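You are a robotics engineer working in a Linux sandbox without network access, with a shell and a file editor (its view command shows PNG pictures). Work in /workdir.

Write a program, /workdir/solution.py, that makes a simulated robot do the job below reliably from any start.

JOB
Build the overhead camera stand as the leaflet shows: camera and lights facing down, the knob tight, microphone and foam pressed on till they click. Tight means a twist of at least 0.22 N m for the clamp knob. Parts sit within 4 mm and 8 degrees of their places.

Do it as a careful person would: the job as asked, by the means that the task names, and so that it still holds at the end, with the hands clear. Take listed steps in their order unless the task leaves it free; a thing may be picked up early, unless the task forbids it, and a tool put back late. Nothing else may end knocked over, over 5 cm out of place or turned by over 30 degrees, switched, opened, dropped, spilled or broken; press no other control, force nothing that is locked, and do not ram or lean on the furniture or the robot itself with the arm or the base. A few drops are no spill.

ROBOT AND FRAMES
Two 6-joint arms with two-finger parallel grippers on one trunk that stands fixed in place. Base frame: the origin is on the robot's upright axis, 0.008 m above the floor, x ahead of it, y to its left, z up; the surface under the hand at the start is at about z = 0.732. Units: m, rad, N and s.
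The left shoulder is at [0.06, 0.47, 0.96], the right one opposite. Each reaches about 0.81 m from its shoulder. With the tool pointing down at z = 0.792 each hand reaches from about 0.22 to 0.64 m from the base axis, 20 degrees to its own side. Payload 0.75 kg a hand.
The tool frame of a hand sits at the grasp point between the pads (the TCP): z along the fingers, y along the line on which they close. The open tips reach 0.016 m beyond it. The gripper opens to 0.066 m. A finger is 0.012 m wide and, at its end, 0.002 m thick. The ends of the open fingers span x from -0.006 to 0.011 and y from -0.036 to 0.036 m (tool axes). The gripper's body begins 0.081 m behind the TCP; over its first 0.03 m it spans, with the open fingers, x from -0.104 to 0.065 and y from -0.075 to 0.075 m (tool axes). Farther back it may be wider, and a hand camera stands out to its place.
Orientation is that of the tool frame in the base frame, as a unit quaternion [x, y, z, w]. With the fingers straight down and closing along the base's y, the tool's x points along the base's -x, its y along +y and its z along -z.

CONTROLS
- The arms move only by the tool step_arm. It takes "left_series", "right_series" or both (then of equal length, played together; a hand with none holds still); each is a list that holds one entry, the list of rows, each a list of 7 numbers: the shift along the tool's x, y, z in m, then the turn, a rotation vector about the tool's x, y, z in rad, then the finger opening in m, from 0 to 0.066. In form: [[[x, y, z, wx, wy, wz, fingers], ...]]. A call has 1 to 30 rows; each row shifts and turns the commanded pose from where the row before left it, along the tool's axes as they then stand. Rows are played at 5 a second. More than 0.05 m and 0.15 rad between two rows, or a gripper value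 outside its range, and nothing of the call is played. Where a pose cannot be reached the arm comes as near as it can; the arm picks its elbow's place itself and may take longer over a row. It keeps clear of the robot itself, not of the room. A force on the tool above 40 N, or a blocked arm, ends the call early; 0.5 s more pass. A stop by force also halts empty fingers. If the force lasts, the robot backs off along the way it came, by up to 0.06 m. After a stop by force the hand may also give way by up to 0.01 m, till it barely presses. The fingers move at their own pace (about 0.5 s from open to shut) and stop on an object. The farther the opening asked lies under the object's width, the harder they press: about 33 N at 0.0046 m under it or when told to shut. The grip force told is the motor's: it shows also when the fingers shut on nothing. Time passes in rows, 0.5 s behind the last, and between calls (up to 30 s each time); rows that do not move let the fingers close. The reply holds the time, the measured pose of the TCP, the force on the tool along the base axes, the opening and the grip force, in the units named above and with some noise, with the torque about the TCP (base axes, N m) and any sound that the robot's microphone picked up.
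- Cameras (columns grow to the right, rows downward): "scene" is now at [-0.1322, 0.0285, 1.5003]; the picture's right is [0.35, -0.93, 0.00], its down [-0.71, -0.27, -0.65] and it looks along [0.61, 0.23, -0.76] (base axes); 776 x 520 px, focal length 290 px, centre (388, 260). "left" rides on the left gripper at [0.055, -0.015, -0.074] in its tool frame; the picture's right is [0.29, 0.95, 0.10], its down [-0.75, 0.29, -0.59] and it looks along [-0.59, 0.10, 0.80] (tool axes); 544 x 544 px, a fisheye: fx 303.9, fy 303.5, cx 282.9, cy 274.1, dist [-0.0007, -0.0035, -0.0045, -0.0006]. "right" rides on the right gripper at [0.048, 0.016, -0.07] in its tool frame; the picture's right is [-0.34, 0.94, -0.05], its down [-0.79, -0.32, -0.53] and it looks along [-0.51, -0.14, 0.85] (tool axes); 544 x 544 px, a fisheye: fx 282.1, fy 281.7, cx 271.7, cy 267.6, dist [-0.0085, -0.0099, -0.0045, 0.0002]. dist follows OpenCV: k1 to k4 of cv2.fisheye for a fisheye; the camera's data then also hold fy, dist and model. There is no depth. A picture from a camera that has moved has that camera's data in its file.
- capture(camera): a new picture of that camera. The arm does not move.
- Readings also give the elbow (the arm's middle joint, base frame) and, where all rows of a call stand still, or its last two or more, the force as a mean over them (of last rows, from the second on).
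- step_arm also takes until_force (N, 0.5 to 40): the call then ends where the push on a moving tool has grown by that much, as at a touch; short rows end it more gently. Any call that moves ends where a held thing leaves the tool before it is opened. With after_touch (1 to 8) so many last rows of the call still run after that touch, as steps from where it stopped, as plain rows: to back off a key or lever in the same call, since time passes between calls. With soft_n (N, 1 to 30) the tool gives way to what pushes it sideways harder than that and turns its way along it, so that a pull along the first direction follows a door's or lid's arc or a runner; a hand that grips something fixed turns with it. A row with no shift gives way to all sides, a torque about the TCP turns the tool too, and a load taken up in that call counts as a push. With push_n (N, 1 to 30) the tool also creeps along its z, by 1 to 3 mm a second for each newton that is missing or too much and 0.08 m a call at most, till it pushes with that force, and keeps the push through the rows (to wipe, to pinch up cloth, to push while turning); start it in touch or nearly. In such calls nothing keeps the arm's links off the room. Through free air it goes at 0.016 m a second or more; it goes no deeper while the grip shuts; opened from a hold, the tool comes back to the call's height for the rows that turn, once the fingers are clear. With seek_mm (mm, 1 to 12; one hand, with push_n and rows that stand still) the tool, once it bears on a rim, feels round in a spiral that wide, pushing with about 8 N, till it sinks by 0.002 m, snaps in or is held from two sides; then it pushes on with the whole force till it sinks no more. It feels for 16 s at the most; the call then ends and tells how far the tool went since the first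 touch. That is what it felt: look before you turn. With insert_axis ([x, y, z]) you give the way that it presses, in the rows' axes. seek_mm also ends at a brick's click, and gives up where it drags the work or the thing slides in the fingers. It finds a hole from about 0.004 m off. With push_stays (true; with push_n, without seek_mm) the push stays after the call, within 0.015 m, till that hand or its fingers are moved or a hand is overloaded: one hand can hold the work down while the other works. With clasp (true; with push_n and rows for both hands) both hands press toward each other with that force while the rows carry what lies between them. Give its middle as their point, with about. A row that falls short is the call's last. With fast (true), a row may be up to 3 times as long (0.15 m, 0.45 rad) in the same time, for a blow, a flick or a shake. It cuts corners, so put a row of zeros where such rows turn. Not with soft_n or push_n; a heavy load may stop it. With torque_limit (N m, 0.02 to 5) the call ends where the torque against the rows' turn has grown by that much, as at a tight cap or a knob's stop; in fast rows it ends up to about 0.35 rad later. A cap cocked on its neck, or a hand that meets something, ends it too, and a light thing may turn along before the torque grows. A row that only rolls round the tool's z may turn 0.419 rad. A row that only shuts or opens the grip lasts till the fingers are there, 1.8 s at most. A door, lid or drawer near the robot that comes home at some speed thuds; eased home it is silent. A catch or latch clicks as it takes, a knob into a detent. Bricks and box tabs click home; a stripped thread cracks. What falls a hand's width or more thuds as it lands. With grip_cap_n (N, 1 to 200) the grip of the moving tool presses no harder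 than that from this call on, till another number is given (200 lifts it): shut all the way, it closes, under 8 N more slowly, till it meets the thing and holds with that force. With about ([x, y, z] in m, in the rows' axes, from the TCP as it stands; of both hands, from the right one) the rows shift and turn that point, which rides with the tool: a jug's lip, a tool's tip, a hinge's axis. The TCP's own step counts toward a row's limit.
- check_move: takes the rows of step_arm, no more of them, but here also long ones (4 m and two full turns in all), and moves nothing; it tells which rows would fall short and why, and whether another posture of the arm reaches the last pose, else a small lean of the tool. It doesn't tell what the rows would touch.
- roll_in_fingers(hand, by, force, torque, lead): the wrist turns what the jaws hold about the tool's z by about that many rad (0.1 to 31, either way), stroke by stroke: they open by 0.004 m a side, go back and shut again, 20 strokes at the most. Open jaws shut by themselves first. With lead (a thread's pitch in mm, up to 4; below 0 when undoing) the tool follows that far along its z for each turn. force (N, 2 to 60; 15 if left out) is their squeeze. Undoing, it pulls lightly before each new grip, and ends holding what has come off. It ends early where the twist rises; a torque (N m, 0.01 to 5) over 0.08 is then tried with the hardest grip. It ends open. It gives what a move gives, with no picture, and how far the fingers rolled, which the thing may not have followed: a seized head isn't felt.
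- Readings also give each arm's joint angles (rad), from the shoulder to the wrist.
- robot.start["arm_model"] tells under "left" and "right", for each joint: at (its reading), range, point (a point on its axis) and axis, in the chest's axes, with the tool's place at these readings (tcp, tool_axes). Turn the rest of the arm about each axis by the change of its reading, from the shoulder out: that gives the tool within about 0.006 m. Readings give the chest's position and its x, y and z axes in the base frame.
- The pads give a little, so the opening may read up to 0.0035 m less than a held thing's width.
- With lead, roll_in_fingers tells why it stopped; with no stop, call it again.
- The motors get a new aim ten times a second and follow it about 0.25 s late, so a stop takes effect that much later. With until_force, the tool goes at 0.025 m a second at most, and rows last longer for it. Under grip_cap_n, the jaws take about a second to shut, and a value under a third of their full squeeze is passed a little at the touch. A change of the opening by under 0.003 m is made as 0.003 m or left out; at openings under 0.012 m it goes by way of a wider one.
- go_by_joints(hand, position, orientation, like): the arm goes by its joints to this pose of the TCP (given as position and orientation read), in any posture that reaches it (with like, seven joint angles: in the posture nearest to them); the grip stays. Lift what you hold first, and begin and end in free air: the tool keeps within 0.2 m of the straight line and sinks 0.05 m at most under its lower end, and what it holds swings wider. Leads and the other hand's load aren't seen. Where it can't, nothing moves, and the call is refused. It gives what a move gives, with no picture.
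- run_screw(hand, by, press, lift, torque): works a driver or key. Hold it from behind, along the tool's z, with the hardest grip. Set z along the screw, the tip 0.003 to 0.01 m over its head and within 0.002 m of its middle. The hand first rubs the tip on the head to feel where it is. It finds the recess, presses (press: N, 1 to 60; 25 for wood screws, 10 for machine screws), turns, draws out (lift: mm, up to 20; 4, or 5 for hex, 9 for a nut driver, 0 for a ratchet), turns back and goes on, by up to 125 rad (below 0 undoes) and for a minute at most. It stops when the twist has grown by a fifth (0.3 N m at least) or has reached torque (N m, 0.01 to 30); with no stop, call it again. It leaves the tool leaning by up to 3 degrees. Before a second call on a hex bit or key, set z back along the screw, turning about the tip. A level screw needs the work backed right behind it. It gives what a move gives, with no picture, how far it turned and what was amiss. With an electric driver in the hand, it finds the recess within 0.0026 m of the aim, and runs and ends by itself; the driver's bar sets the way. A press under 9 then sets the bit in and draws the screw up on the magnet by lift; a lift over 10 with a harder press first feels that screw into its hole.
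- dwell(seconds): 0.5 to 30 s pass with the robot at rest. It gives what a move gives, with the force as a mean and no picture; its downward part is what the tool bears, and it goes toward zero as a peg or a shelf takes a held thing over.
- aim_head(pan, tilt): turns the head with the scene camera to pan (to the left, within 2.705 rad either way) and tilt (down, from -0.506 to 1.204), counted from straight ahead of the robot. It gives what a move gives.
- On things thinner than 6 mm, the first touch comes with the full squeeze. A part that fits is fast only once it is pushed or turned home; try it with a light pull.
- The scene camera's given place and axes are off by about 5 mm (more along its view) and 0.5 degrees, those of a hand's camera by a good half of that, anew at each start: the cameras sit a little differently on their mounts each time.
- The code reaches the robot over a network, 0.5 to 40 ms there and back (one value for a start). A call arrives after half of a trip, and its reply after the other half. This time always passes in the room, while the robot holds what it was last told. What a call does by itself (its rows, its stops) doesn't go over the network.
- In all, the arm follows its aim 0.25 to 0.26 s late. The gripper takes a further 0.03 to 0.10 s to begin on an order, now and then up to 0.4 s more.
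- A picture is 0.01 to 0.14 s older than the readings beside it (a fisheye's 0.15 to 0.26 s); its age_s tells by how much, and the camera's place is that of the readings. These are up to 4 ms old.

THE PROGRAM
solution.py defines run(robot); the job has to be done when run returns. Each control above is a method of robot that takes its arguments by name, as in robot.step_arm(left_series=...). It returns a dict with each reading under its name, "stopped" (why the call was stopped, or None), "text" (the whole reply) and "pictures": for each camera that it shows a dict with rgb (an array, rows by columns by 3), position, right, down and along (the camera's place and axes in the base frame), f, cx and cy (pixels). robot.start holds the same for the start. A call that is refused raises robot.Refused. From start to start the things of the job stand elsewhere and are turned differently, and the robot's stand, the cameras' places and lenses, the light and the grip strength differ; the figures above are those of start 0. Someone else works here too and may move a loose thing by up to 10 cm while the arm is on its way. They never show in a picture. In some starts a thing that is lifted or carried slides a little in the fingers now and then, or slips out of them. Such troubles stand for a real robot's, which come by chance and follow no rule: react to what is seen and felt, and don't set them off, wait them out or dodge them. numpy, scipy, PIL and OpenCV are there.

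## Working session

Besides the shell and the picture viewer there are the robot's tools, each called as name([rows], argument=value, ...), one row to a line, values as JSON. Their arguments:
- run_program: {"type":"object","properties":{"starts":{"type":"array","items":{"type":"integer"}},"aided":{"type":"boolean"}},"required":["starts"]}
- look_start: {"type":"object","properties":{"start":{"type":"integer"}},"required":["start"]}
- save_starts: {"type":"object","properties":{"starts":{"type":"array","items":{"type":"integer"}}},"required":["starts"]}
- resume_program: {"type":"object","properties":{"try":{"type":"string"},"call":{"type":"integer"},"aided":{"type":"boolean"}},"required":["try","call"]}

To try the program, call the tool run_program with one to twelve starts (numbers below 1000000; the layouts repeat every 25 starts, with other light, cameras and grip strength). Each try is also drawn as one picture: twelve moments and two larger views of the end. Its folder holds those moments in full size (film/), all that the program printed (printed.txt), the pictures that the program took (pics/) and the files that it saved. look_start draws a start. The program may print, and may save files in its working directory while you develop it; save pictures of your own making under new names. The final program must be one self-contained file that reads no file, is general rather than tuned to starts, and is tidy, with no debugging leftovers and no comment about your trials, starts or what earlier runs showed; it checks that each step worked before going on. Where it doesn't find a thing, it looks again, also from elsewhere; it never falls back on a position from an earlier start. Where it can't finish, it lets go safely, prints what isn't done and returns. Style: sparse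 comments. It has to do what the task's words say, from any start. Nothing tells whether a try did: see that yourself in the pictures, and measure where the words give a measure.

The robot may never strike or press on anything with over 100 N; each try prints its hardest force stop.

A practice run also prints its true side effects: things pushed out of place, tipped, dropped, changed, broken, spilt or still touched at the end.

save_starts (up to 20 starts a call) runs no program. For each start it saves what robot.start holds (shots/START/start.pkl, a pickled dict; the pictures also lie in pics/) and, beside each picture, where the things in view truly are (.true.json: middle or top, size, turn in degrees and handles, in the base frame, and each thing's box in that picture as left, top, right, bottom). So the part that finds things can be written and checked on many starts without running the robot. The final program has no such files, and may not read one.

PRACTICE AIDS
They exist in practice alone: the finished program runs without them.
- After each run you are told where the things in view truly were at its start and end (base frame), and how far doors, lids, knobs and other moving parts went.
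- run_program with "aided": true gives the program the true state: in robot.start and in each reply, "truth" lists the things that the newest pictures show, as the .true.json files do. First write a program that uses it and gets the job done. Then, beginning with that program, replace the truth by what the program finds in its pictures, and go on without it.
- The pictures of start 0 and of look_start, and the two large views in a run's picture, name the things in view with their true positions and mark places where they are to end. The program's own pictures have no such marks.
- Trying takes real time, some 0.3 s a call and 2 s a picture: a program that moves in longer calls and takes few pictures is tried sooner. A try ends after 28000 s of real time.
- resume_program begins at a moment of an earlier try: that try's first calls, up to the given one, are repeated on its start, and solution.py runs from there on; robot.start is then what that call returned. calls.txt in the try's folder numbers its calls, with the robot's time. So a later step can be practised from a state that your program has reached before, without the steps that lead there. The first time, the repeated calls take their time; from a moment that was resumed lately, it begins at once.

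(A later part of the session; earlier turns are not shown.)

```bash
cd /workdir && cat src/f_world.py src/g_space.py src/h_plan.py
```

```text
# ---------------------------------------------------------------- what is known

class Thing:
    def __init__(self, name, kind):
        self.name, self.kind = name, kind
        self.parent, self.local, self.shape = None, None, None

    @property
    def pose(self):
        return self.local if self.parent is None else self.parent.pose @ self.local

    @property
    def middle(self):
        return apply(self.pose, self.shape.middle)

    @property
    def twins(self):
        """The turns of the part that make no difference."""
        centre = pose(p=self.shape.middle * Z)
        return centre @ self.kind.twins @ inv(centre)

    def rides_on(self, other):
        return self is other or self.parent is other or isinstance(self.parent, Thing) and self.parent.rides_on(other)


def doubt_of(shift, spin):
    return np.diag(np.r_[np.broadcast_to(shift, 3), np.broadcast_to(spin, 3)] ** 2)


SLACK = doubt_of(0.6 * MM, 0.0025)


class World:
    """A Kalman filter over the arms' errors, the kit's scale and the things' poses on their parents."""

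    def __init__(self, robot, arms, things):
        self.robot, self.arms, self.things = robot, arms, things
        keys = [(arm, field) for arm in arms for field in ("offsets", "root", "slack", "mount")]
        keys += [(thing, "local") for thing in things]
        self.slot = {key: slice(6 * i + 1, 6 * i + 7) for i, key in enumerate(keys)}
        self.P = np.zeros((6 * len(keys) + 1,) * 2)
        self.P[0, 0] = 0.03 ** 2
        self.scale, self.drawn_scale = 0.97, None
        self.last_seen = {arm: arm.q for arm in arms}
        for arm in arms:
            self.add((arm, "offsets"), doubt_of([0.02, 0.01, 0.012], [0.045, 0.035, 0.03]))
            self.add((arm, "root"), doubt_of(1.5 * MM, 0.002))
            self.add((arm, "slack"), SLACK)
            self.add((arm, "mount"), doubt_of(2.6 * MM, 0.006))
        self.redraw()

    def add(self, key, doubt):
        self.P[self.slot[key], self.slot[key]] += doubt

    def redraw(self):
        self.drawn_scale = self.scale
        for thing in self.things:
            thing.shape = Shape(self.scale, thing.kind.pitch)
            thing.kind.draw(thing.shape)
            thing.shape.finish()

    def put(self, thing, T, doubt, parent=None):
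        """Forgets what was known of a thing and starts from pose T."""
        for arm in self.arms:
            arm.held = thing if arm is parent else None if arm.held is thing else arm.held
        thing.parent, thing.local = parent, T if parent is None else inv(parent.pose) @ T
        slot = self.slot[thing, "local"]
        self.P[slot], self.P[:, slot] = 0, 0
        self.loosen(thing, doubt)

    def loosen(self, thing, doubt, pivot=None):
        A = adjoint(pose(p=thing.shape.middle if pivot is None else pivot))
        self.add((thing, "local"), A @ doubt @ A.T)

    def effect(self, owner, frame):
        """How the state moves an arm's tool or a thing, as a step in the axes of frame."""
        J, back = np.zeros((6, len(self.P))), inv(frame)
        while isinstance(owner, Thing):
            J[:, self.slot[owner, "local"]] = adjoint(back @ owner.pose)
            owner = owner.parent
        if owner is not None:
            frames = owner.frames(owner.q)
            J[:, self.slot[owner, "offsets"]] = np.array([adjoint(back @ F)[:, 3 + a] for F, a in zip(frames, AXES)]).T
            J[:, self.slot[owner, "root"]] = adjoint(back @ owner.root)
            J[:, self.slot[owner, "slack"]] = adjoint(back @ frames[-1])
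        return J

    def capture(self, arm):
        picture = self.robot.capture(camera=arm.name)["pictures"][arm.name]
        finer = solve_chain(inv(arm.shoulder) @ camera_pose(picture) @ inv(arm.rated_mount))
        finer = finer[abs(finer - arm.q).max(1).argmin()]
        if abs(finer - arm.q).max() < 0.02:
            arm.q = finer
        kept = np.exp(-norm((arm.q - self.last_seen[arm]) * [2, 2, 2, 1, 1, 1]))
        slot = self.slot[arm, "slack"]
        self.P[slot] *= kept
        self.P[:, slot] *= kept
        self.P[slot, slot] += (1 - kept ** 2) * SLACK
        arm.slack, self.last_seen[arm] = step(kept * gap(np.eye(4), arm.slack)), arm.q
        return View(picture, arm)

    def solids(self, leave_out=()):
        return [s for t in self.things if t.local is not None and t not in leave_out
                for s in placed(t.shape.solids, t.pose)]

    def expect(self, view, thing):
        """Where a fresh view should show the thing, how that depends on the state, and its covariance."""
        T, camera = thing.pose, view.pose
        M = inv(camera) @ T
        J = self.effect(thing, T) - self.effect(view.arm, T)
        J[:, self.slot[view.arm, "mount"]] = -adjoint(inv(M))
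        J[:3, 0] = inv(M)[:3, 3]
        M[:3, 3] *= self.drawn_scale / self.scale
        others = [s for arm in self.arms if arm is not view.arm for s in arm_solids(arm)]
        view.blockers = view.fingers + placed(self.solids([thing]) + others, inv(camera))
        return M, J, J @ self.P @ J.T + doubt_of(0.02 * MM, 1e-4)

    def match(self, view, thing):
        M, _, S = self.expect(view, thing)
        e, _, normal = view.edges(thing.shape, M)
        if len(e) < 6:
            return Match(M)
        slopes = view.slopes(M, e[:, :3], normal)[1]
        spread = np.sqrt(np.percentile(((slopes @ S) * slopes).sum(1), 85))
        tries = [(M, (3, 2, 2))]
        if spread > 1:
            tries.append((M, (7, 4, 3, 2)))
        if spread > 2.5:
            start = view.slide(thing.shape, M, int(min(3 * spread, 60))).M
            tries += [(start, (4, 3, 2)), (start, (11, 7, 4, 3, 2))]
        matches = [view.fit(thing.shape, start, M, S, reaches) for start, reaches in tries]
        for match in matches:
            d = gap(M, match.M)
            match.surprise = d @ np.linalg.solve(S, d)
        return max(matches, key=lambda match: match.score * min(1, match.count / len(e)) - 0.002 * match.surprise)

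    def absorb(self, view, thing, match):
        M, J, S = self.expect(view, thing)
        self.update(J, S, gap(M, match.M), match.information)

    def update(self, J, S, change, information):
        gain = self.P @ J.T @ np.linalg.inv(S)
        self.P -= gain @ (S - np.linalg.inv(np.linalg.inv(S) + information)) @ gain.T
        self.P = (self.P + self.P.T) / 2
        dx = gain @ change
        self.scale *= 1 + dx[0]
        for (owner, field), slot in self.slot.items():
            value = getattr(owner, field)
            if value is not None:
                setattr(owner, field, value + dx[slot] if field == "offsets" else value @ step(dx[slot]))
        if abs(self.scale / self.drawn_scale - 1) > 0.002:
            self.redraw()

    def sight_fingers(self, view):
        """Corrects the camera's place on its hand by the look of the fingers."""
        arm, shape = view.arm, finger_shape(view.arm.width)
        M, J = inv(arm.mount), np.zeros((6, len(self.P)))
        J[:, self.slot[arm, "mount"]] = -adjoint(arm.mount)
        S = J @ self.P @ J.T + doubt_of(0.1 * MM, 0.001)
        view.blockers = []
        match = max((view.fit(shape, start, M, S, reaches) for start in (M, view.slide(shape, M, 30).M)
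                     for reaches in ((4, 3, 2), (16, 10, 6, 3, 2))), key=lambda match: match.score)
        view.blockers = view.fingers
        if match.score > 0.4:
            self.update(J, S, gap(M, match.M), match.information / 4)
        return match


def arm_solids(arm):
    """The arm's hand and forearm as convex solids in the base frame."""
    frames = arm.frames(arm.q)
    hand, forearm = finger_shape(arm.width), Shape(1)
    for limits in (((-22, 22), (-75, 75), (-108, -80)), ((20, 66), (-26, 26), (-98, -62)),
                   ((-104, -20), (-22, 22), (-140, -96)), ((-30, 30), (-30, 30), (-230, -108))):
        hand.solid(list(itertools.product(*limits)))
    forearm.solid(list(itertools.product((-30, 30), (-30, 30), (-30, 300))))
    return placed(hand.solids, frames[-1]) + placed(forearm.solids, frames[2])


# ---------------------------------------------------------------- free space

def hand_balls(opening):
    """Balls that cover the hand, as rows of centre and radius in the tool's frame."""
    finger = []
    for z in (15.6, 11, 5, -2, -10, -19, -30):
        u = (16 - z) / 46
        finger += [(x, y, z, 0.4 + 1.5 * u) for x in np.linspace(-1.3 - 16 * u, 8.4 + 9 * u, 3)
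                   for y in (0.4 + 4 * u, 1.6 + 20 * u)]
    finger += [(x, 14, z, 15) for x in (-12, 2, 17) for z in (-46, -66)]
    balls = [(x, k * (y + opening / MM / 2), z, r) for x, y, z, r in finger for k in (-1, 1)]
    balls += [(x, y, -95, 20) for x in (-10, 10) for y in range(-63, 64, 21)]
    balls += [(x, y, z, r) for x, z, r in ((53, -76, 18), (33, -88, 16), (-86, -115, 24), (-52, -125, 24))
              for y in (-12, 12)]
    balls += [(0, 0, z, 38) for z in (-130, -165, -200)]
    return np.array(balls) * MM


def load_balls(thing, local):
    points = thing.shape.edges[:, :3]
    points = points[np.unique((points / 0.008).round(), axis=0, return_index=True)[1]]
    return np.c_[apply(local, points), np.full(len(points), 2 * MM)]


def slab(x, y, z):
    return np.unique(ConvexHull(list(itertools.product(x, y, z))).equations.round(7), axis=0)


ROOM = [slab((-0.4, 0.2), (-0.8, 0.8), (0, 0.92)), slab((-1, 2), (0.78, 1), (0, 2))]
LEVERS = np.array([3, 3, 3, 1, 1, 0.7])
LIFTS = np.array([(0, -a, b, 0, (a - b) / 2, 0) for a, b in ((0.12, 0), (0.25, 0), (0.3, 0.3), (0.45, 0.15), (0.75, 0.4))])


class Space:
    """What one arm has to keep clear of just now."""

    def __init__(self, world, arm, leave_out=(), alone=False):
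        self.arm, self.floor = arm, world.table_height
        self.groups = [(t.middle, t.shape.radius, placed(t.shape.solids, t.pose)) for t in world.things
                       if t.local is not None and not t.rides_on(arm) and t not in leave_out]
        self.groups.append((np.zeros(3), 9, ROOM))
        for other in world.arms:
            if other is not arm and not alone:
                self.groups.append((other.frames(other.q)[3][:3, 3], 0.32, arm_solids(other)))

    def clearance(self, centres, radii, worth=1):
        points = centres.reshape(-1, 3)
        room = np.minimum(points[:, 2] - self.floor, 0.1)
        for middle, radius, solids in self.groups:
            near = np.flatnonzero(((points - middle) ** 2).sum(1) < (radius + 0.065) ** 2)
            for some in np.array_split(near, 1 + len(near) // 8000) if len(near) else ():
                room[some] = np.minimum(room[some], -depth_in(solids, points[some]))
        return ((room.reshape(centres.shape[:-1]) - radii) * worth).min(-1)

    def around_hand(self, T, opening):
        """The hand's clearance, that of its bulky parts counting for less."""
        balls = hand_balls(opening)
        return self.clearance(apply(T, balls[:, :3]), balls[:, 3], np.where(balls[:, 3] > 0.01, 0.3, 1))

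    def around_arm(self, q):
        """The clearance of the hand, its load and the forearm in each posture."""
        arm = self.arm
        frames, balls = arm.frames(q), hand_balls(arm.width)
        if arm.held:
            balls = np.vstack([balls, load_balls(arm.held, arm.held.local)])
        forearm = apply(frames[2], np.outer(np.linspace(0.05, 0.27, 5), Z))
        return np.minimum(self.clearance(apply(frames[-1], balls[:, :3]), balls[:, 3]), self.clearance(forearm, 0.04))

    def route(self, goal, margin=0.028):
        """Joint postures that lead to the goal through free space."""
        arm, start = self.arm, self.arm.q
        ends = self.around_arm(np.array([start, goal]))
        ends = np.minimum(0.65 * ends, ends - 4e-5 / margin)

        def is_free(a, b):
            q = np.linspace(a, b, 2 + int(norm((b - a) * LEVERS) / 0.08))
            away = norm((q[:, None] - [start, goal]) * LEVERS, axis=2)
            return (self.around_arm(q) > np.minimum((ends + 1.5 * margin * np.maximum(away - 0.25, 0)).min(1), margin)).all()

        stops = [start, goal]
        for q in (start, goal):
            T = arm.frames(q)[-1]
            backed = [arm.joints(moved(T, up * Z - back * T[:3, 2]), q)
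                      for back, up in ((0.04, 0), (0.09, 0), (0.15, 0), (0, 0.04), (0, 0.1), (0.05, 0.05))]
            stops += backed + [p + lift for p in (q, backed[1]) for lift in LIFTS]
        for u in (0.25, 0.5, 0.75):
            between = start + u * (goal - start)
            stops += [between + lift for lift in LIFTS] + [np.r_[arm.home[:3], between[3:]]]
        stops = np.vstack([stops[:2], np.clip(stops[2:], LOWEST + 0.05, HIGHEST - 0.05)])
        lengths = norm((stops[:, None] - stops) * LEVERS, axis=2)
        queue, reached = [(0, 0, [0])], set()
        while queue:
            _, gone, way = heapq.heappop(queue)
            if way[-1] in reached or len(way) > 1 and not is_free(*stops[way[-2:]]):
                continue
            if way[-1] == 1:
                return stops[way[1:]]
            reached.add(way[-1])
            for i, length in enumerate(gone + 0.3 + lengths[way[-1]]):
                heapq.heappush(queue, (length + lengths[i, 1], length, way + [i]))
        if margin > 0.005:
            return self.route(goal, margin / 2.5)
        raise Trouble(f"no free way for the {self.arm.name} arm")

    def lookouts(self, point, distance, elevation=55 * DEG, bearing=None):
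        """Postures from which the hand's camera sees a point, the best first."""
        arm = self.arm
        outward = heading(point - arm.shoulder[:3, 3])
        far, high, side, roll, lean = (a.ravel() for a in np.meshgrid(
            distance * np.array([1, 1.25, 1.6, 2.1]), np.arange(10, 86, 15) * DEG, np.arange(-80, 81, 20) * DEG,
            np.array([0, -50, 50, -100, 100, -150, 150]) * DEG, np.array([12, 24]) * DEG))
        T = turn(2, outward + side) @ turn(1, high - np.pi / 2) @ DOWN
        eyes = point - far[:, None] * T[:, :3, 2]
        T = T @ turn(2, roll) @ turn(1, lean)
        T = moved(T, eyes - apply(T, arm.mount[:3, 3]))
        q = arm.postures(T)
        cost = 4 * np.log(far / distance) + ((high - elevation) / 0.4) ** 2
        cost += (side / 1.5) ** 2 if bearing is None else (wrap(outward + side - bearing) / 0.4) ** 2
        cost = (cost[:, None] + 0.5 * strain(q) + 0.35 * abs(q - arm.q).max(-1)).ravel()
        order = np.argsort(cost)[:np.isfinite(cost).sum()]
        solids = [s for middle, radius, group in self.groups for s in group if depth_in([s], point[None])[0] < -0.02]
        for some in np.array_split(order, 1 + len(order) // 30) if len(order) else ():
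            postures = q.reshape(-1, 6)[some]
            yield from postures[(self.around_arm(postures) > 0.025) & ~hidden(solids, point, eyes[some // 2], 4 * MM)]


# ---------------------------------------------------------------- grasps

OPEN_BY, HOVER = 0.014, 0.022


class Grasp:
    """The tool's pose in a part's frame, with the part's width between the fingers."""

    def __init__(self, T, width, cost=0.0):
        self.T, self.width, self.cost = T, width, cost


def grasps_of(thing, scale):
    grasps = []
    for rank, (middle, axis, width, beyond) in enumerate(thing.kind.grips):
        for y in (axis, -axis)[:1 + thing.kind.sides % 2]:
            upright = pose(np.c_[np.cross(y, -Z), y, -Z], np.array(middle) * scale * MM)
            grasps += [Grasp(upright @ turn(1, lean) @ pose(p=np.array([-3.5, 0, beyond - 16]) * MM),
                             width * scale * MM, 0.5 * rank) for lean in np.arange(-180, 180, 7.5) * DEG]
    return grasps


class Place:
    """A pose of a part, with what it costs each arm to have it there in each grasp."""

    def __init__(self, thing, T, rise=0.0, drop=0.0, cost=0.0):
        self.thing, self.T, self.rise, self.drop, self.cost = thing, T, rise, drop, cost
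        self.poses = T @ thing.twins

    def rate(self, arm, grasps):
        """Costs by grasp, twin and wrist posture, leaving obstacles aside."""
        tools = self.poses @ np.array([grasp.T for grasp in grasps])[:, None]
        lean = angle(tools[..., :3, 2], -Z)
        low = apply(self.T, self.thing.shape.points)[:, 2].min()
        usable = lean < np.where(tools[..., 2, 3] - low > 0.07, 95 * DEG, (95 if self.rise else 57) * DEG)
        cost = np.full(lean.shape + (2,), np.inf)
        T = tools[usable]
        q, above = arm.postures(T), arm.postures(moved(T, (self.rise + HOVER) * Z))
        cost[usable] = (np.maximum(strain(q), 0.7 * strain(above)) + (lean[usable, None] / (32 * DEG)) ** 2
                        + np.where(abs(q - above).max(-1) < 1, 0, np.inf))
        return cost

    def crowding(self, space, grasp, twins):
        """What the obstacles add to those costs."""
        tools = moved(self.poses[twins] @ grasp.T, self.drop * Z)
        opening = min(grasp.width + OPEN_BY, WIDEST)
        room = np.minimum(space.around_hand(tools, opening), space.around_hand(tools, grasp.width))
        backed = [tools @ pose(p=-back * Z) for back in (0.015, 0.045)]
        for T in backed + [moved(tools, u * (self.rise + HOVER) * Z) for u in (0.5, 1)]:
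            room = np.minimum(room, space.around_hand(T, opening))
        return np.where(room > 0, 3 * np.exp(-np.maximum(room, 0) / (2 * MM)), np.inf)


def fits_hand(thing, grasp):
    for opening in (grasp.width + 1.5 * MM, min(grasp.width + OPEN_BY, WIDEST)):
        balls = hand_balls(opening)
        if (depth_in(thing.shape.solids, apply(grasp.T, balls[:, :3])) + balls[:, 3]).max() > 0:
            return False
    return True


class Stance:
    """One way of having a part at a place: the arm, its grasp and posture, and the part's pose."""

    def __init__(self, place, arm, grasp, twin, branch, cost):
        self.place, self.arm, self.grasp, self.twin, self.cost = place, arm, grasp, twin, cost
        self.T = place.poses[twin]
        self.q = arm.postures(self.T @ grasp.T)[branch]


class Planner:
    """Finds the cheapest chain of grasps that brings a part to one of its goals, by way of other places."""

    REGRIP = 5.0

    def __init__(self, world, thing, goals, stops=()):
        self.spaces = {arm: Space(world, arm, [thing], alone=True) for arm in world.arms}
        grasps = [grasp for grasp in grasps_of(thing, world.scale) if fits_hand(thing, grasp)]
        self.holder = thing.parent if thing.parent in world.arms else None
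        if self.holder:
            grasps.append(Grasp(inv(thing.local), self.holder.width + 1.5 * MM, np.inf))
        self.holds = list(itertools.product(world.arms, grasps))
        self.places = [*goals, *stops] + ([] if self.holder else [Place(thing, thing.pose)])
        self.goals = len(goals)
        self.tables = [np.concatenate([place.rate(arm, grasps) for arm in world.arms]) for place in self.places]
        self.best = np.array([table.min((1, 2)) for table in self.tables])
        self.checked = set()

    def chain(self):
        """The cheapest list of (place, hold) by the present costs."""
        extra = np.array([place.cost for place in self.places])
        taking = self.best + [grasp.cost for _, grasp in self.holds]
        remaining = np.where(np.arange(len(self.places)) < self.goals, extra, np.inf)
        for _ in range(4):
            holding = (self.best + remaining[:, None]).min(0)
            remaining[self.goals:] = (extra + self.REGRIP + (taking + holding).min(1))[self.goals:]
        holding = (self.best + remaining[:, None]).min(0)
        links, place = [], len(self.places) - 1
        if self.holder:
            hold = max(i for i, (arm, _) in enumerate(self.holds) if arm is self.holder)
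            place, total = (self.best[:, hold] + remaining).argmin(), holding[hold]
            links.append((place, hold))
        else:
            total = remaining[place] - self.REGRIP
        while np.isfinite(total) and place >= self.goals:
            hold = (taking[place] + holding).argmin()
            links.append((place, hold))
            place = (self.best[:, hold] + remaining).argmin()
            links.append((place, hold))
        return links, total

    def solve(self):
        while True:
            links, self.total = self.chain()
            if not np.isfinite(self.total):
                raise Trouble(f"no grasp brings the {self.places[0].thing.name} to its place")
            if self.checked.issuperset(links):
                return [Stance(self.places[p], *self.holds[h], *divmod(self.tables[p][h].argmin(), 2), self.best[p, h])
                        for p, h in links]
            for p, h in set(links) - self.checked:
                (arm, grasp), costs = self.holds[h], self.tables[p][h]
                twins = np.flatnonzero(np.isfinite(costs).any(1))
                costs[twins] += self.places[p].crowding(self.spaces[arm], grasp, twins)[:, None]
                self.best[p, h] = costs.min()
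                self.checked.add((p, h))
```

```bash
cd /workdir && cat dev/dbg.py dev/replay.py dev/mont.py dev/e3.py dev/e4.py mk.sh
```

```text
# ---- development only
import pickle, time, os
cv2.setNumThreads(1)
np.set_printoptions(suppress=True, linewidth=200, precision=2)
_n = [0]
def _draw(v, items, size=480, crop=True):
    k = 2; im = cv2.resize(v.rgb[..., ::-1], None, fx=k, fy=k, interpolation=cv2.INTER_CUBIC); im = (255 * (im / 255.) ** .7).astype('u1')
    al = np.vstack([(uv + .5) * k - .5 for uv in items] + [np.zeros((0, 2))])
    if crop and len(al): c = (al.min(0) + al.max(0)) / 2; r = (al.max(0) - al.min(0)).max() / 2 + 50
    else: c = np.array(im.shape[1::-1]) / 2; r = c.max()
    z = size / 2 / r
    im = cv2.warpAffine(im, np.array([[z, 0, size / 2 - z * c[0]], [0, z, size / 2 - z * c[1]]]), (size, size))
    for u in (al - c) * z + size / 2: cv2.circle(im, (int(u[0] * 16), int(u[1] * 16)), 10, (0, 255, 0), -1, cv2.LINE_AA, 4)
    return im
def _save(v, items, tag, **k):
    os.makedirs('dbg', exist_ok=True); _n[0] += 1
    im = _draw(v, items, **k); cv2.putText(im, '%d %s' % (_n[0], tag), (4, 16), 0, .5, (0, 255, 255), 1, cv2.LINE_AA)
    cv2.imwrite('dbg/%04d.jpg' % _n[0], im); return _n[0]
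_lf = []
def log(*a):
    if not _lf: _lf.append(open('log.txt', 'w'))
    print(*a, file=_lf[0], flush=True)
class Recorder:
    def __init__(s, robot):
        s._r = robot; s.start = robot.start; s.Refused = robot.Refused; s._f = open('rec.pkl', 'wb'); s._put('start', {}, robot.start)
    def _put(s, name, k, r):
        if isinstance(r, dict): r = dict(r, pictures={c: {a: b for a, b in p.items() if a != 'rgb'} for c, p in r.get('pictures', {}).items()})
        pickle.dump((name, k, r), s._f); s._f.flush()
    def __getattr__(s, name):
        def call(**k):
            try: r = getattr(s._r, name)(**k)
            except s.Refused as e: s._put(name, k, str(e)); log('REFUSED', name, e); raise
            s._put(name, k, r); return r
        return call
import os
os.environ['OPENBLAS_NUM_THREADS']='1'
import sys,pickle,glob,cv2,numpy as np,traceback
def load(d):
    out=[];f=open(d+'/rec.pkl','rb')
    while 1:
        try: out.append(pickle.load(f))
        except Exception: return out
class End(BaseException): pass
class Replay:
    class Refused(Exception): pass
    def __init__(s,d,stop=1e9):
        s.d=d;s.rec=load(d);s.i=0;s.stop=stop;s.pics={c:sorted(glob.glob(d+'/pics/*_%s.png'%c),key=lambda f:int(os.path.basename(f).split('_')[0])) for c in('left','right','scene')};s.start=s._next('start')
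    def _next(s,name):
        if s.i>=min(len(s.rec),s.stop) or s.rec[s.i][0]!=name: raise End('call %d %s'%(s.i,name))
        _,k,r=s.rec[s.i];s.i+=1
        if isinstance(r,str): raise s.Refused(r)
        return dict(r,pictures={c:dict(p,rgb=cv2.imread(s.pics[c].pop(0))[...,::-1].copy()) for c,p in r['pictures'].items()})
    def __getattr__(s,name): return lambda **k:s._next(name)
def replay(name,code=None,stop=1e9):
    d=sorted(glob.glob('/workdir/runs/'+name))[-1];os.makedirs('/workdir/runs/replay',exist_ok=True);os.chdir('/workdir/runs/replay')
    f=code or d+'/solution.py';G={};exec(compile(open(f).read(),f,'exec'),G);F={}
    try: G['run'](Replay(d,stop))
    except BaseException as e:
        print(repr(e))
        for fr,_ in traceback.walk_tb(e.__traceback__): F[fr.f_code.co_name]=fr.f_locals
    return G,F
import sys,cv2,numpy as np,glob
d=glob.glob('/workdir/runs/'+sys.argv[1])[-1];size=int(sys.argv[2]);ims=[]
for a in sys.argv[3:]:
    r=[int(x) for x in a.split('-')]
    for n in range(r[0],r[-1]+1): ims.append(cv2.resize(cv2.imread(d+'/dbg/%04d.jpg'%n),(size,size),interpolation=cv2.INTER_AREA))
c=min(len(ims),1500//size)
while len(ims)%c: ims.append(ims[0]*0)
cv2.imwrite('/workdir/tmp/a.png',np.vstack([np.hstack(ims[i:i+c]) for i in range(0,len(ims),c)]))

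NAMES={'stand base':'base','post':'post','lamp yoke':'yoke','spacer block':'spacer','boom':'boom','washer':'washer','counterweight':'weight','camera':'camera','puck light':'puck','spare battery':'battery','clamp knob':'knob','microphone':'microphone','foam windshield':'foam'}
class Lab:
    def __init__(s,robot):
        s.robot=robot;s.arms=s.L,s.R=[Arm(robot,'left',1),Arm(robot,'right',-1)]
        s.t={n:Thing(n,KIT[n.rstrip('2')]) for n in list(KIT)+['puck2']}
        s.w=World(robot,s.arms,list(s.t.values()))
        for a in s.arms: a.resync();a.travel([a.home])
        robot.aim_head(pan=0,tilt=.9)
        seen=set()
        for t in robot.capture(camera='scene')['truth']:
            n=NAMES.get(t['name'])
            if not n: continue
            if n in seen: n+='2'
            seen.add(n);th=s.t[n];R=rot(Z*t['yaw']*DEG);th.tilt=t['tilt']
            if n=='camera': R=R@rot(-Y*13*DEG)
            if t['tilt']>45: R=rot(X*np.pi/2)
            if n=='base': s.w.table_height=t['foot_top_z'][0]-.008
            s.w.put(th,pose(R,t['centre']-R@th.shape.middle),doubt_of(.004,.03))
    def see(s,v,*things,least=.4):
        out=[]
        for th in things:
            m=s.w.match(v,th);out.append(m)
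            if m.count<6: log('  see',v.arm.name,th.name,'hidden');continue
            M=s.w.expect(v,th)[0]
            n=_save(v,[v.edges(th.shape,m.M)[1]],'%s %s %.2f'%(v.arm.name,th.name,m.score))
            log('  see',n,v.arm.name,th.name,'sc %.2f n %d sur %.0f'%(m.score,m.count,m.surprise),gap(M,m.M)*1000)
            if m.score>least and m.surprise<60: s.w.absorb(v,th,m)
        return out
    def go(s,a,q,**k): a.travel(Space(s.w,a).route(q),**k)
    def look(s,a,p,d,**k):
        s.go(a,next(Space(s.w,a).lookouts(p,d,**k)));a.set_fingers(a.opening);return s.w.capture(a)
    def calibrate(s):
        b=s.t['base']
        for a in s.arms:
            m=s.w.sight_fingers(s.w.capture(a));log('fingers',m.score,gap(a.rated_mount,a.mount)*1000)
            o=heading(b.middle-a.shoulder[:3,3])
            for d,e,az in((.26,55,0),(.2,70,.7),(.2,35,.5),(.22,35,-.6),(.22,70,-.8),(.32,70,0)):
                s.see(s.look(a,b.middle,d,elevation=e*DEG,bearing=o+az),b)
            log(a.name,a.offsets*1000,s.w.scale);s.go(a,a.home)
    def truth(s,*names):
        for t in s.robot.capture(camera='scene')['truth']:
            if NAMES.get(t['name']) in names: log('  TRUTH',t['name'],t['centre'],t['yaw'],t['tilt'],t['foot_top_z'],'est',s.t[NAMES[t['name']]].middle.round(4).tolist())
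    def state(s,a,tag,T=None):
        r=a.reply
        log(' ',tag,'t',r['time_s'],'z %.1f'%(a.pose[2,3]*1000),'' if T is None else a.error(T,np.zeros(3))*1000,'F',a.force,'w',a.width,r[a.name+'_grip_force'],[l for l in r['text'].split('\n') if not l.startswith(('time_s','left_','right_','chest','head')) and 'joints allow' not in l] or '')
    def orient(s,th):
        a=s.L if th.middle[1]>0 else s.R
        v=s.look(a,th.middle,.2,elevation=70*DEG)
        if th.tilt>45:
            s.w.expect(v,th);c=th.middle
            ms=[v.slide(th.shape,inv(v.pose)@pose(R,c-R@th.shape.middle),16) for R in[rot(Z*x)@rot(X*np.pi/2) for x in np.arange(0,6.28,.04 if th.name=='post' else .2)]]
            s.w.put(th,v.pose@max(ms,key=lambda m:m.score).M,doubt_of(.003,.04))
        s.see(v,th);return a
    def pick(s,th,st,force=200):
        a,g=st.arm,st.grasp;G=th.twins[st.twin]@g.T
        for o in s.arms:
            if o is not a and abs(o.q-o.home).max()>.1: s.go(o,o.home)
        log('pick',th.name,a.name,'q',st.q,'lean %.0f'%(angle((th.pose@G)[:3,2],-Z)/DEG),'cost %.1f'%st.cost)
        a.opening=WIDEST
        s.go(a,a.joints(th.pose@G@pose(p=-.05*Z),st.q));a.set_fingers(WIDEST);s.w.loosen(th,doubt_of(.002,.02));s.see(s.w.capture(a),th)
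        a.opening=min(WIDEST,g.width+OPEN_BY)
        for back in(.03,.018):
            T=th.pose@G@pose(p=-back*Z);a.glide(T);s.state(a,'pre',T)
        s.see(s.w.capture(a),th)
        T=th.pose@G;a.glide(T);s.state(a,'at',T);ok=a.settle(T,.012*Z,.7*MM,1*MM,.015,4);s.state(a,'settled %s'%ok,T)
        a.set_fingers(0,force);s.state(a,'closed %.1f'%(g.width*1000),T)
        s.w.put(th,th.pose,doubt_of(1.5*MM,.03),a)
        T=moved(a.pose,.025*Z);a.glide(T,free=th.name!='base');s.state(a,'lifted',T);s.see(s.w.capture(a),th);log('  in hand vs plan',gap(inv(G),th.local)*1000)
        return a
    def seat(s,th):
        n,p=th.kind.seat;par=s.t[n];T=par.pose@pose(p=np.array(p)*[-1 if th.name=='puck2' else 1,1,1]*s.w.scale*MM)
        return par,T
    def release(s,a,th,par,by=.010):
        a.follow(np.array([a.q,a.q]));T=th.pose if par is None else s.seat(th)[1];a.set_fingers(a.width+by);s.state(a,'opened');s.w.put(th,T,doubt_of(1.5*MM,.02),par)
        a.glide(a.pose@pose(p=-.03*Z));a.set_fingers(WIDEST)
    def mount(s,name,extra=0,keep=False):
        th=s.t[name];log('=====',name);s.orient(th);rise=th.kind.rise*s.w.scale*MM;par,T=s.seat(th);base=s.t['base']
        drop={'washer':.004}.get(name,0)
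        z=base.pose[2,3]
        stops=[Place(th,pose(p=[*p,z])@S@pose(p=-th.shape.middle*[1,1,0])) for p in s.spots for S in spins({0:1,1:12}.get(th.kind.sides,5))]
        stops=[p for p in stops if Space(s.w,s.L,[th],True).clearance(apply(p.T,th.shape.edges[:,:3])+.012*Z,0)>.012]
        while 1:
            plan=Planner(s.w,th,[Place(th,T,rise,drop)],stops).solve();log('plan',[(p.arm.name,p.T[:3,3],round(p.cost,1)) for p in plan]);a=s.pick(th,plan[0])
            if len(plan)==2: break
            st=Planner(s.w,th,[plan[1].place]).solve()[0];P=st.T@inv(th.local);s.go(a,a.joints(moved(P,.03*Z),st.q));a.glide(moved(P,.01*Z));a.glide(P);s.release(a,th,None);s.see(s.w.capture(a),th)
        st=Planner(s.w,th,[Place(th,T,rise,drop)]).solve()[0];th.local=th.local@inv(th.twins[st.twin]);s.w.put(th,th.pose,doubt_of(1*MM,.02),a)
        aim=lambda h:moved(s.seat(th)[1],h*par.pose[:3,2])@inv(th.local)
        log('seat q',st.q,'lean %.0f'%(angle(aim(0)[:3,2],-Z)/DEG),'cost %.1f'%st.cost)
        o=s.R if a is s.L else s.L
        stand=[t for t in s.t.values() if t.rides_on(base)]
        s.go(a,a.joints(aim(rise+HOVER),st.q));a.glide(aim(rise+.014));s.see(s.w.capture(a),th,*stand)
        s.see(s.look(o,s.seat(th)[1][:3,3]+rise*Z,.13,elevation=25*DEG),*stand,th)
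        a.glide(aim(rise+.007));a.glide(aim(rise+.003));s.state(a,'near',aim(rise+.003));s.see(s.w.capture(a),th,*stand);s.see(s.w.capture(o),*stand,th)
        t0=a.reply['time_s'];ok=a.settle(aim(rise+.002),th.local[:3,3],.35*MM,1.5*MM,.01);s.state(a,'settled %s %.1fs'%(ok,a.reply['time_s']-t0),aim(rise+.002))
        hs=[rise-.003,rise-.006]+list(np.arange(rise-.012,0,-.012))+[0,-.003]+[-.003-.003*(k+1) for k in range(extra)]
        for h in sorted(set(hs),reverse=True):
            if h<drop-.0031-extra*.005: break
            lag=a.error(aim(h),th.local[:3,3])
            a.glide(aim(h),.03,free=False);s.state(a,'h %.0f'%(h*1000),aim(h))
            if h>0 and a.error(aim(h),np.zeros(3))[2]<-.005: log('BLOCKED');break
        for t in(base,par,th): s.w.loosen(t,doubt_of(1*MM,.01))
        s.see(s.w.capture(o),*stand,th);s.truth('base',name)
        if keep: s.go(o,o.home);return a
        s.release(a,th,par);s.see(s.w.capture(o),*stand,th);s.see(s.w.capture(a),*stand,th);log('RESULT',name,gap(s.seat(th)[1],th.pose)*1000);s.truth('base',name)
        s.go(o,o.home);return a
def drag_base(s):
    b=s.t['base'];T=b.pose
    goal=turned(T,rot(Z*.7),b.middle)
    plan=Planner(s.w,b,[Place(b,goal)]).solve();a=s.pick(b,plan[0]);s.truth('base')
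    for up in(0,.004):
      for G in(T,turned(T,rot(Z*.35),b.middle),goal,moved(goal,[0,.04,0]),moved(goal,[-.02,.04,0]),goal,T):
        G=moved(G,up*Z)@inv(b.local);a.glide(G,free=False);s.state(a,'drag',G);s.w.loosen(b,doubt_of(.002,.05));s.see(s.w.capture(a),b);s.truth('base')
    s.release(a,b,None);s.see(s.w.capture(a),b);s.truth('base')
def run(robot):
    robot=Recorder(robot);s=Lab(robot);s.calibrate();c=s.t['post'].middle
    if s.t['base'].middle[0]>.41: return drag_base(s)
    s.spots=[c[:2]+[0,d] for d in(-.1,0)]+[s.t['boom'].middle[:2],s.t['base'].middle[:2]+[-.05,-.16]]
    for n in('post','yoke','spacer','boom','washer'): s.mount(n)
    log('cpu',time.process_time())
    a=s.mount('knob',keep=True)
    for k in range(4):
        a.read(robot.roll_in_fingers(hand=a.name,by=6.28,force=15,torque=.3,lead=2));s.state(a,'rolled %s'%a.reply['stopped']);log(a.q);s.truth('base','knob')
#!/bin/bash
cd /workdir; cat src/[a-h]_*.py dev/dbg.py "$@" > solution.py; python3 -m py_compile solution.py
```

```bash
cd /workdir && python3 dev/mont.py 013_start12 370 164-171 && grep -n -A60 '===== knob' runs/013_start12/log.txt | cut -c1-330 | head -80
```

```text
307:===== knob
308-  see 164 left knob sc 0.28 n 138 sur 2 [ 2.33 -4.98  2.01  0.36 11.64 11.01]
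309-plan [('left', array([0.37, 0.39, 0.75]), np.float64(0.1)), ('left', array([0.44, 0.11, 0.96]), np.float64(0.2))]
310-pick knob left q [-0.27  0.38  2.17  0.08  0.74 -2.58] lean 7 cost 0.1
311-  see 165 left knob sc 0.35 n 138 sur 6 [  5.24  -2.42  -6.28  11.48 -50.24  25.07]
312-  pre t 370.6 z 800.8 [-3.79  1.01 -0.85  2.6   5.7   3.12] F [ 1.4 -0.6  2.2] w 0.0426 0.0 
313-  pre t 371.9 z 788.3 [-1.55  0.61 -0.33 -2.07  3.89  0.04] F [-0.7 -0.1  0.6] w 0.0426 0.2 
314-  see 166 left knob sc 0.30 n 138 sur 2 [ 3.33 -3.48 -1.62 33.84 -0.87  9.9 ]
315-  at t 373.4 z 773.0 [-2.42  0.2  -2.8  -0.06  5.95  2.71] F [-0.5 -1.2  1.2] w 0.0426 0.1 
316-  settled True t 375.3 z 770.5 [ 0.52  0.27 -0.32  0.05 -9.08  0.65] F [-0.8  0.   1.1] w 0.0426 0.0 
317-  closed 28.4 t 376.4 z 770.4 [-0.36  0.21 -0.26 -0.05 -4.91  3.41] F [-2.7 -0.6  2.1] w 0.0297 33.2 
318-  lifted t 378.0 z 797.2 [-1.59 -0.31 -1.76  1.46  7.46 -2.81] F [-0.2 -0.8 -3.4] w 0.0297 32.9 
319-  see 167 left knob sc 0.27 n 138 sur 3 [-1.29 -1.55 -1.06 22.3  -0.51  0.73]
320-  in hand vs plan [ 0.08  0.31 -0.25 -4.4  -2.19  3.41]
321-seat q [-0.73  0.54  1.04 -0.03  1.47 -0.18] lean 8 cost 0.1
322-  see 168 left knob sc 0.22 n 138 sur 7 [ -0.96  -1.68  -0.97  18.69 -12.39   1.55]
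323-  see 169 left base sc 0.80 n 293 sur 4 [ 0.48 -0.93 -1.28 -1.14  2.44 -1.18]
324-  see left post hidden
325-  see 170 left yoke sc 0.77 n 252 sur 8 [-0.21 -0.98 -0.33  6.51 -1.85 -1.13]
326-  see 171 left spacer sc 0.50 n 10 sur 1 [-0.26  0.    0.01 -1.37  3.25 -0.53]
327-  see 172 left boom sc 0.57 n 181 sur 2 [-0.05 -0.1   0.3   0.3  -2.    0.56]
328-  see 173 left washer sc 0.22 n 32 sur 4 [-2.23 -0.26 -1.21 -1.11  3.53  0.26]
329-  see 174 right base sc 0.67 n 515 sur 2 [-0.46 -0.51  0.28 -0.59 -2.32 -1.02]
330-  see 175 right post sc 0.46 n 53 sur 2 [-0.3  -0.35 -0.19  0.43  0.89 -0.12]
331-  see 176 right yoke sc 0.63 n 240 sur 6 [ 0.38 -0.37  0.05  3.33  1.34 -2.36]
332-  see 177 right spacer sc 0.60 n 27 sur 1 [ 0.01  0.12  0.04  1.64 -0.88  1.3 ]
333-  see 178 right boom sc 0.65 n 382 sur 2 [ 0.01 -0.2   0.11  1.32  0.75  0.81]
334-  see 179 right washer sc 0.37 n 39 sur 2 [-1.21 -0.39 -0.73 -2.65 -4.85  0.13]
335-  see 180 right knob sc 0.49 n 74 sur 12 [ -1.03  -3.34  -0.49 -17.03   3.86   4.46]
336-  near t 391.9 z 1001.5 [-0.17 -0.12  0.28 -4.05 -0.14  2.57] F [ 6.7 -3.7  0.2] w 0.0297 33.3 
337-  see 181 left knob sc 0.21 n 138 sur 3 [-0.49  0.35  0.13 -0.81 -4.27 -0.43]
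338-  see 182 left base sc 0.80 n 278 sur 1 [-0.27 -0.02  0.26 -0.06  1.77  0.15]
339-  see left post hidden
340-  see 183 left yoke sc 0.78 n 220 sur 3 [-0.16 -0.21  0.44  1.46 -1.24 -0.83]
341-  see 184 left spacer sc 0.49 n 10 sur 0 [-0.   -0.    0.02  0.43  1.97  0.32]
342-  see 185 left boom sc 0.60 n 163 sur 3 [-0.15 -0.02  0.21 -0.61 -2.55  0.72]
343-  see 186 left washer sc 0.21 n 31 sur 2 [ 1.5   0.3   0.91 -0.46 -2.46 -0.07]
344-  see 187 right base sc 0.68 n 524 sur 1 [ 0.02  0.12  0.06 -0.74 -1.72 -0.61]
345-  see 188 right post sc 0.52 n 40 sur 0 [-0.03  0.02 -0.01  0.3   0.02 -0.31]
346-  see 189 right yoke sc 0.65 n 237 sur 1 [ 0.07 -0.02  0.04  1.01 -0.01 -0.75]
347-  see 190 right spacer sc 0.51 n 28 sur 0 [ 0.    0.06  0.01  0.86 -0.61  1.03]
348-  see 191 right boom sc 0.66 n 381 sur 0 [ 0.04 -0.04  0.03  0.13  0.87 -0.02]
349-  see 192 right washer sc 0.35 n 41 sur 1 [-1.08 -0.33 -0.61  0.16 -2.56  0.09]
350-  see 193 right knob sc 0.19 n 67 sur 2 [-0.05  0.03  0.42  2.83  2.12 -2.02]
351-  settled True 0.0s t 391.9 z 1000.7 [-0.18 -0.   -0.14 -4.25 -1.35  0.46] F [ 6.7 -3.7  0.2] w 0.0297 33.3 
352-  h 9 t 393.8 z 997.1 [ 0.26  1.31 -1.55  5.29  0.16  1.13] F [ 4.8 -3.5  3.2] w 0.0297 32.8 
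353-  h 6 t 395.0 z 997.3 [-0.62  1.05 -4.71  6.94  8.17  3.31] F [ 3.8 -3.9  6.4] w 0.0297 33.4 
354-  h 0 t 396.3 z 998.2 [ -1.31   1.71 -11.26  20.55  21.58   0.04] F [ 2.3 -1.2 13.3] w 0.0297 33.2 
355-  h -3 t 397.8 z 993.3 [-0.99  1.39 -9.31 15.73 16.5   0.2 ] F [ 0.9 -0.8  9.8] w 0.0297 33.4 
356-  see 194 right base sc 0.67 n 523 sur 0 [ 0.07  0.18  0.02 -1.94 -3.24  0.33]
357-  see 195 right post sc 0.65 n 35 sur 0 [ 0.08  0.39 -0.19 -3.2  -0.2   0.56]
358-  see 196 right yoke sc 0.66 n 248 sur 3 [ 1.51  0.21  0.25 -2.72 11.57 -0.51]
359-  see 197 right spacer sc 0.58 n 30 sur 2 [ 0.21  0.2   0.43  1.06 -4.75  2.26]
360-  see 198 right boom sc 0.62 n 374 sur 3 [-0.18 -0.01 -0.59  0.25  3.53 -1.9 ]
361-  see 199 right washer sc 0.30 n 36 sur 1 [-0.68 -0.26 -0.34 -0.16  5.13 -0.05]
362-  see 200 right knob sc 0.20 n 63 sur 2 [-0.42  0.4   1.39 -4.38 -3.77  2.24]
363-  TRUTH stand base [0.38, 0.112, 0.778] -94.0 0 [0.746, 0.811] est [0.3855, 0.1118, 0.7807]
364-  TRUTH clamp knob [0.44, 0.108, 0.979] -99.0 0 [0.969, 0.988] est [0.4459, 0.106, 0.9773]
365-  rolled the arm has no room for the strokes t 432.8 z 981.3  F [ 0.8 -1.3  0.1] w 0.0301 12.9 ['fingers rolled: 2.845', 'strokes: 5', 'stopped: the arm has no room for the strokes']
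366-[-0.74  0.51  1.1  -0.02  1.44  2.89]
367-  TRUTH stand base [0.38, 0.112, 0.778] -94.0 0 [0.746, 0.811] est [0.3855, 0.1118, 0.7807]
```

View /workdir/tmp/a.png

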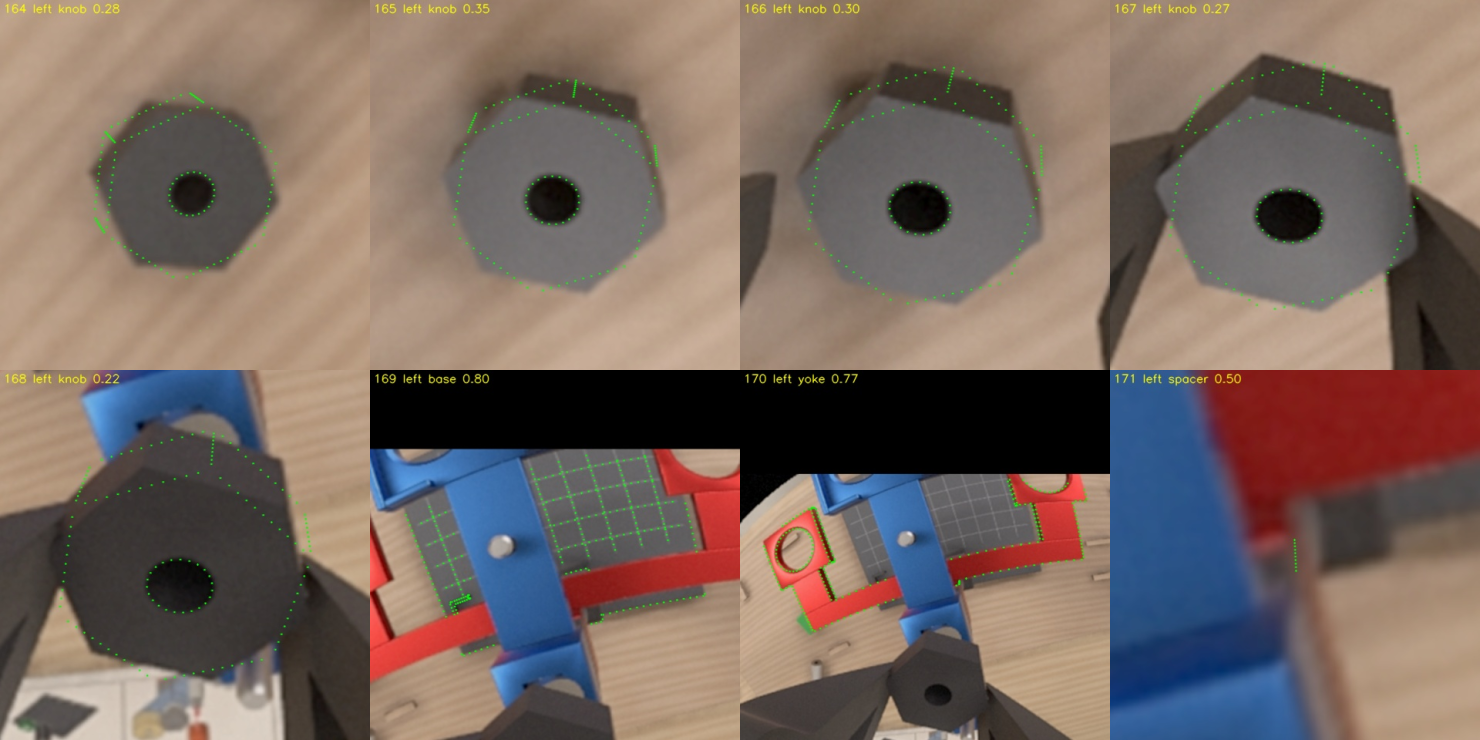

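View /workdir/start0/pics/000_scene.png

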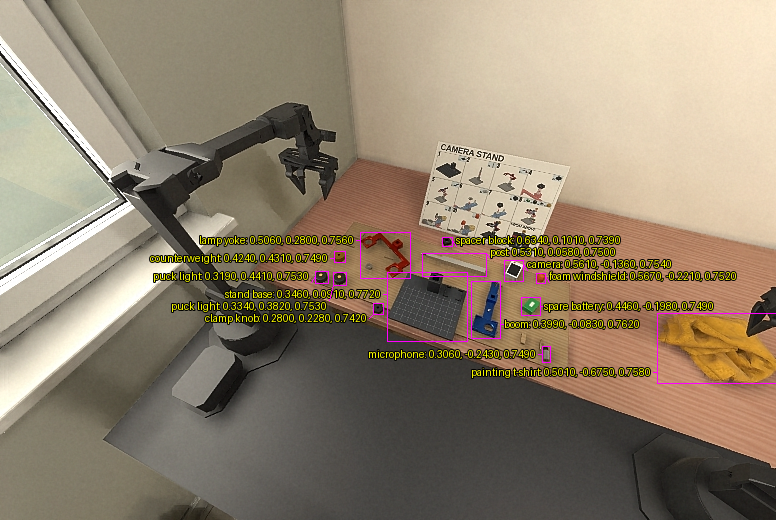

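```bash
cd /workdir && sed -n '285,306p;364,400p' runs/013_start12/log.txt | grep -v ' see ' | cut -c1-260; ls runs/013_start12 runs/013_start12/film; tail -22 runs/013_start12/calls.txt | cut -c1-200; cat runs/013_start12/printed.txt | tail -30 | cut -c1-400
```

```text
  TRUTH stand base [0.38, 0.112, 0.778] -94.0 0 [0.746, 0.811] est [0.3847, 0.1116, 0.7812]
  TRUTH washer [0.441, 0.108, 0.974] 91.0 0 [0.972, 0.975] est [0.446, 0.1072, 0.9753]
  opened t 350.5 z 988.9  F [-0.6  0.1 -1.1] w 0.0306 0.0 
RESULT washer [0.35 0.56 0.85 8.4  7.62 0.02]
  TRUTH stand base [0.38, 0.112, 0.778] -94.0 0 [0.746, 0.811] est [0.3848, 0.1114, 0.7812]
  TRUTH washer [0.439, 0.109, 0.971] 103.0 43 [0.959, 0.983] est [0.4453, 0.1069, 0.9613]
cpu 20.323279514
  TRUTH clamp knob [0.44, 0.108, 0.979] -99.0 0 [0.969, 0.988] est [0.4459, 0.106, 0.9773]
  rolled the arm has no room for the strokes t 432.8 z 981.3  F [ 0.8 -1.3  0.1] w 0.0301 12.9 ['fingers rolled: 2.845', 'strokes: 5', 'stopped: the arm has no room for the strokes']
[-0.74  0.51  1.1  -0.02  1.44  2.89]
  TRUTH stand base [0.38, 0.112, 0.778] -94.0 0 [0.746, 0.811] est [0.3855, 0.1118, 0.7807]
  TRUTH clamp knob [0.439, 0.109, 0.978] 96.0 1 [0.968, 0.988] est [0.4474, 0.1057, 0.9674]
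  rolled the arm has no room for the strokes t 486.6 z 959.5  F [-0.4  1.4 -0.4] w 0.0371 12.8 ['fingers rolled: 1.693', 'strokes: 4', 'stopped: the arm has no room for the strokes']
[-0.75  0.53  1.15 -0.01  1.39  3.04]
  TRUTH stand base [0.38, 0.112, 0.778] -94.0 0 [0.746, 0.811] est [0.3855, 0.1118, 0.7807]
  TRUTH clamp knob [0.439, 0.107, 0.978] -20.0 0 [0.968, 0.987] est [0.4466, 0.1042, 0.9455]
  rolled the twist at the wrist rose to the torque asked for t 509.9 z 958.8  F [-1.4  1.  -0.5] w 0.0562 0.1 ['fingers rolled: 1.117', 'strokes: 2', 'stopped: the twist at the wrist rose to the torque asked for']
[-0.74  0.53  1.15 -0.02  1.39  2.52]
  TRUTH stand base [0.38, 0.112, 0.778] -94.0 0 [0.746, 0.811] est [0.3855, 0.1118, 0.7807]
  TRUTH clamp knob [0.438, 0.108, 0.978] -20.0 0 [0.968, 0.988] est [0.4474, 0.1082, 0.9447]
  rolled the twist at the wrist rose to the torque asked for t 559.4 z 960.2  F [ 1.7 -1.2  1.2] w 0.066 0.1 ['fingers rolled: 0.0', 'strokes: 2', 'stopped: the twist at the wrist rose to the torque asked for']
[-0.74  0.53  1.15 -0.03  1.39 -0.47]
  TRUTH stand base [0.38, 0.113, 0.778] -94.0 0 [0.746, 0.811] est [0.3855, 0.1118, 0.7807]
  TRUTH clamp knob [0.438, 0.109, 0.978] -19.0 0 [0.968, 0.988] est [0.4379, 0.1093, 0.9445]
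runs/013_start12:
calls.txt
dbg
film
film.png
log.txt
pics
printed.txt
rec.pkl
solution.py

runs/013_start12/film:
00_0s.png
01_32s.png
02_70s.png
03_105s.png
04_141s.png
05_191s.png
06_237s.png
07_295s.png
08_373s.png
09_433s.png
10_510s.png
11_559s.png
317 388.3 s step_arm
318 389.3 s step_arm
319 389.3 s capture
320 390.8 s step_arm
321 391.9 s step_arm
322 392.0 s capture
323 392.4 s capture
324 393.8 s step_arm
325 395.0 s step_arm
326 396.3 s step_arm
327 397.8 s step_arm
328 397.8 s capture
329 398.3 s capture
330 401.7 s step_arm
331 432.8 s roll_in_fingers
332 432.9 s capture
333 486.6 s roll_in_fingers
334 486.6 s capture
335 509.9 s roll_in_fingers
336 509.9 s capture
337 559.4 s roll_in_fingers
338 559.5 s capture
```

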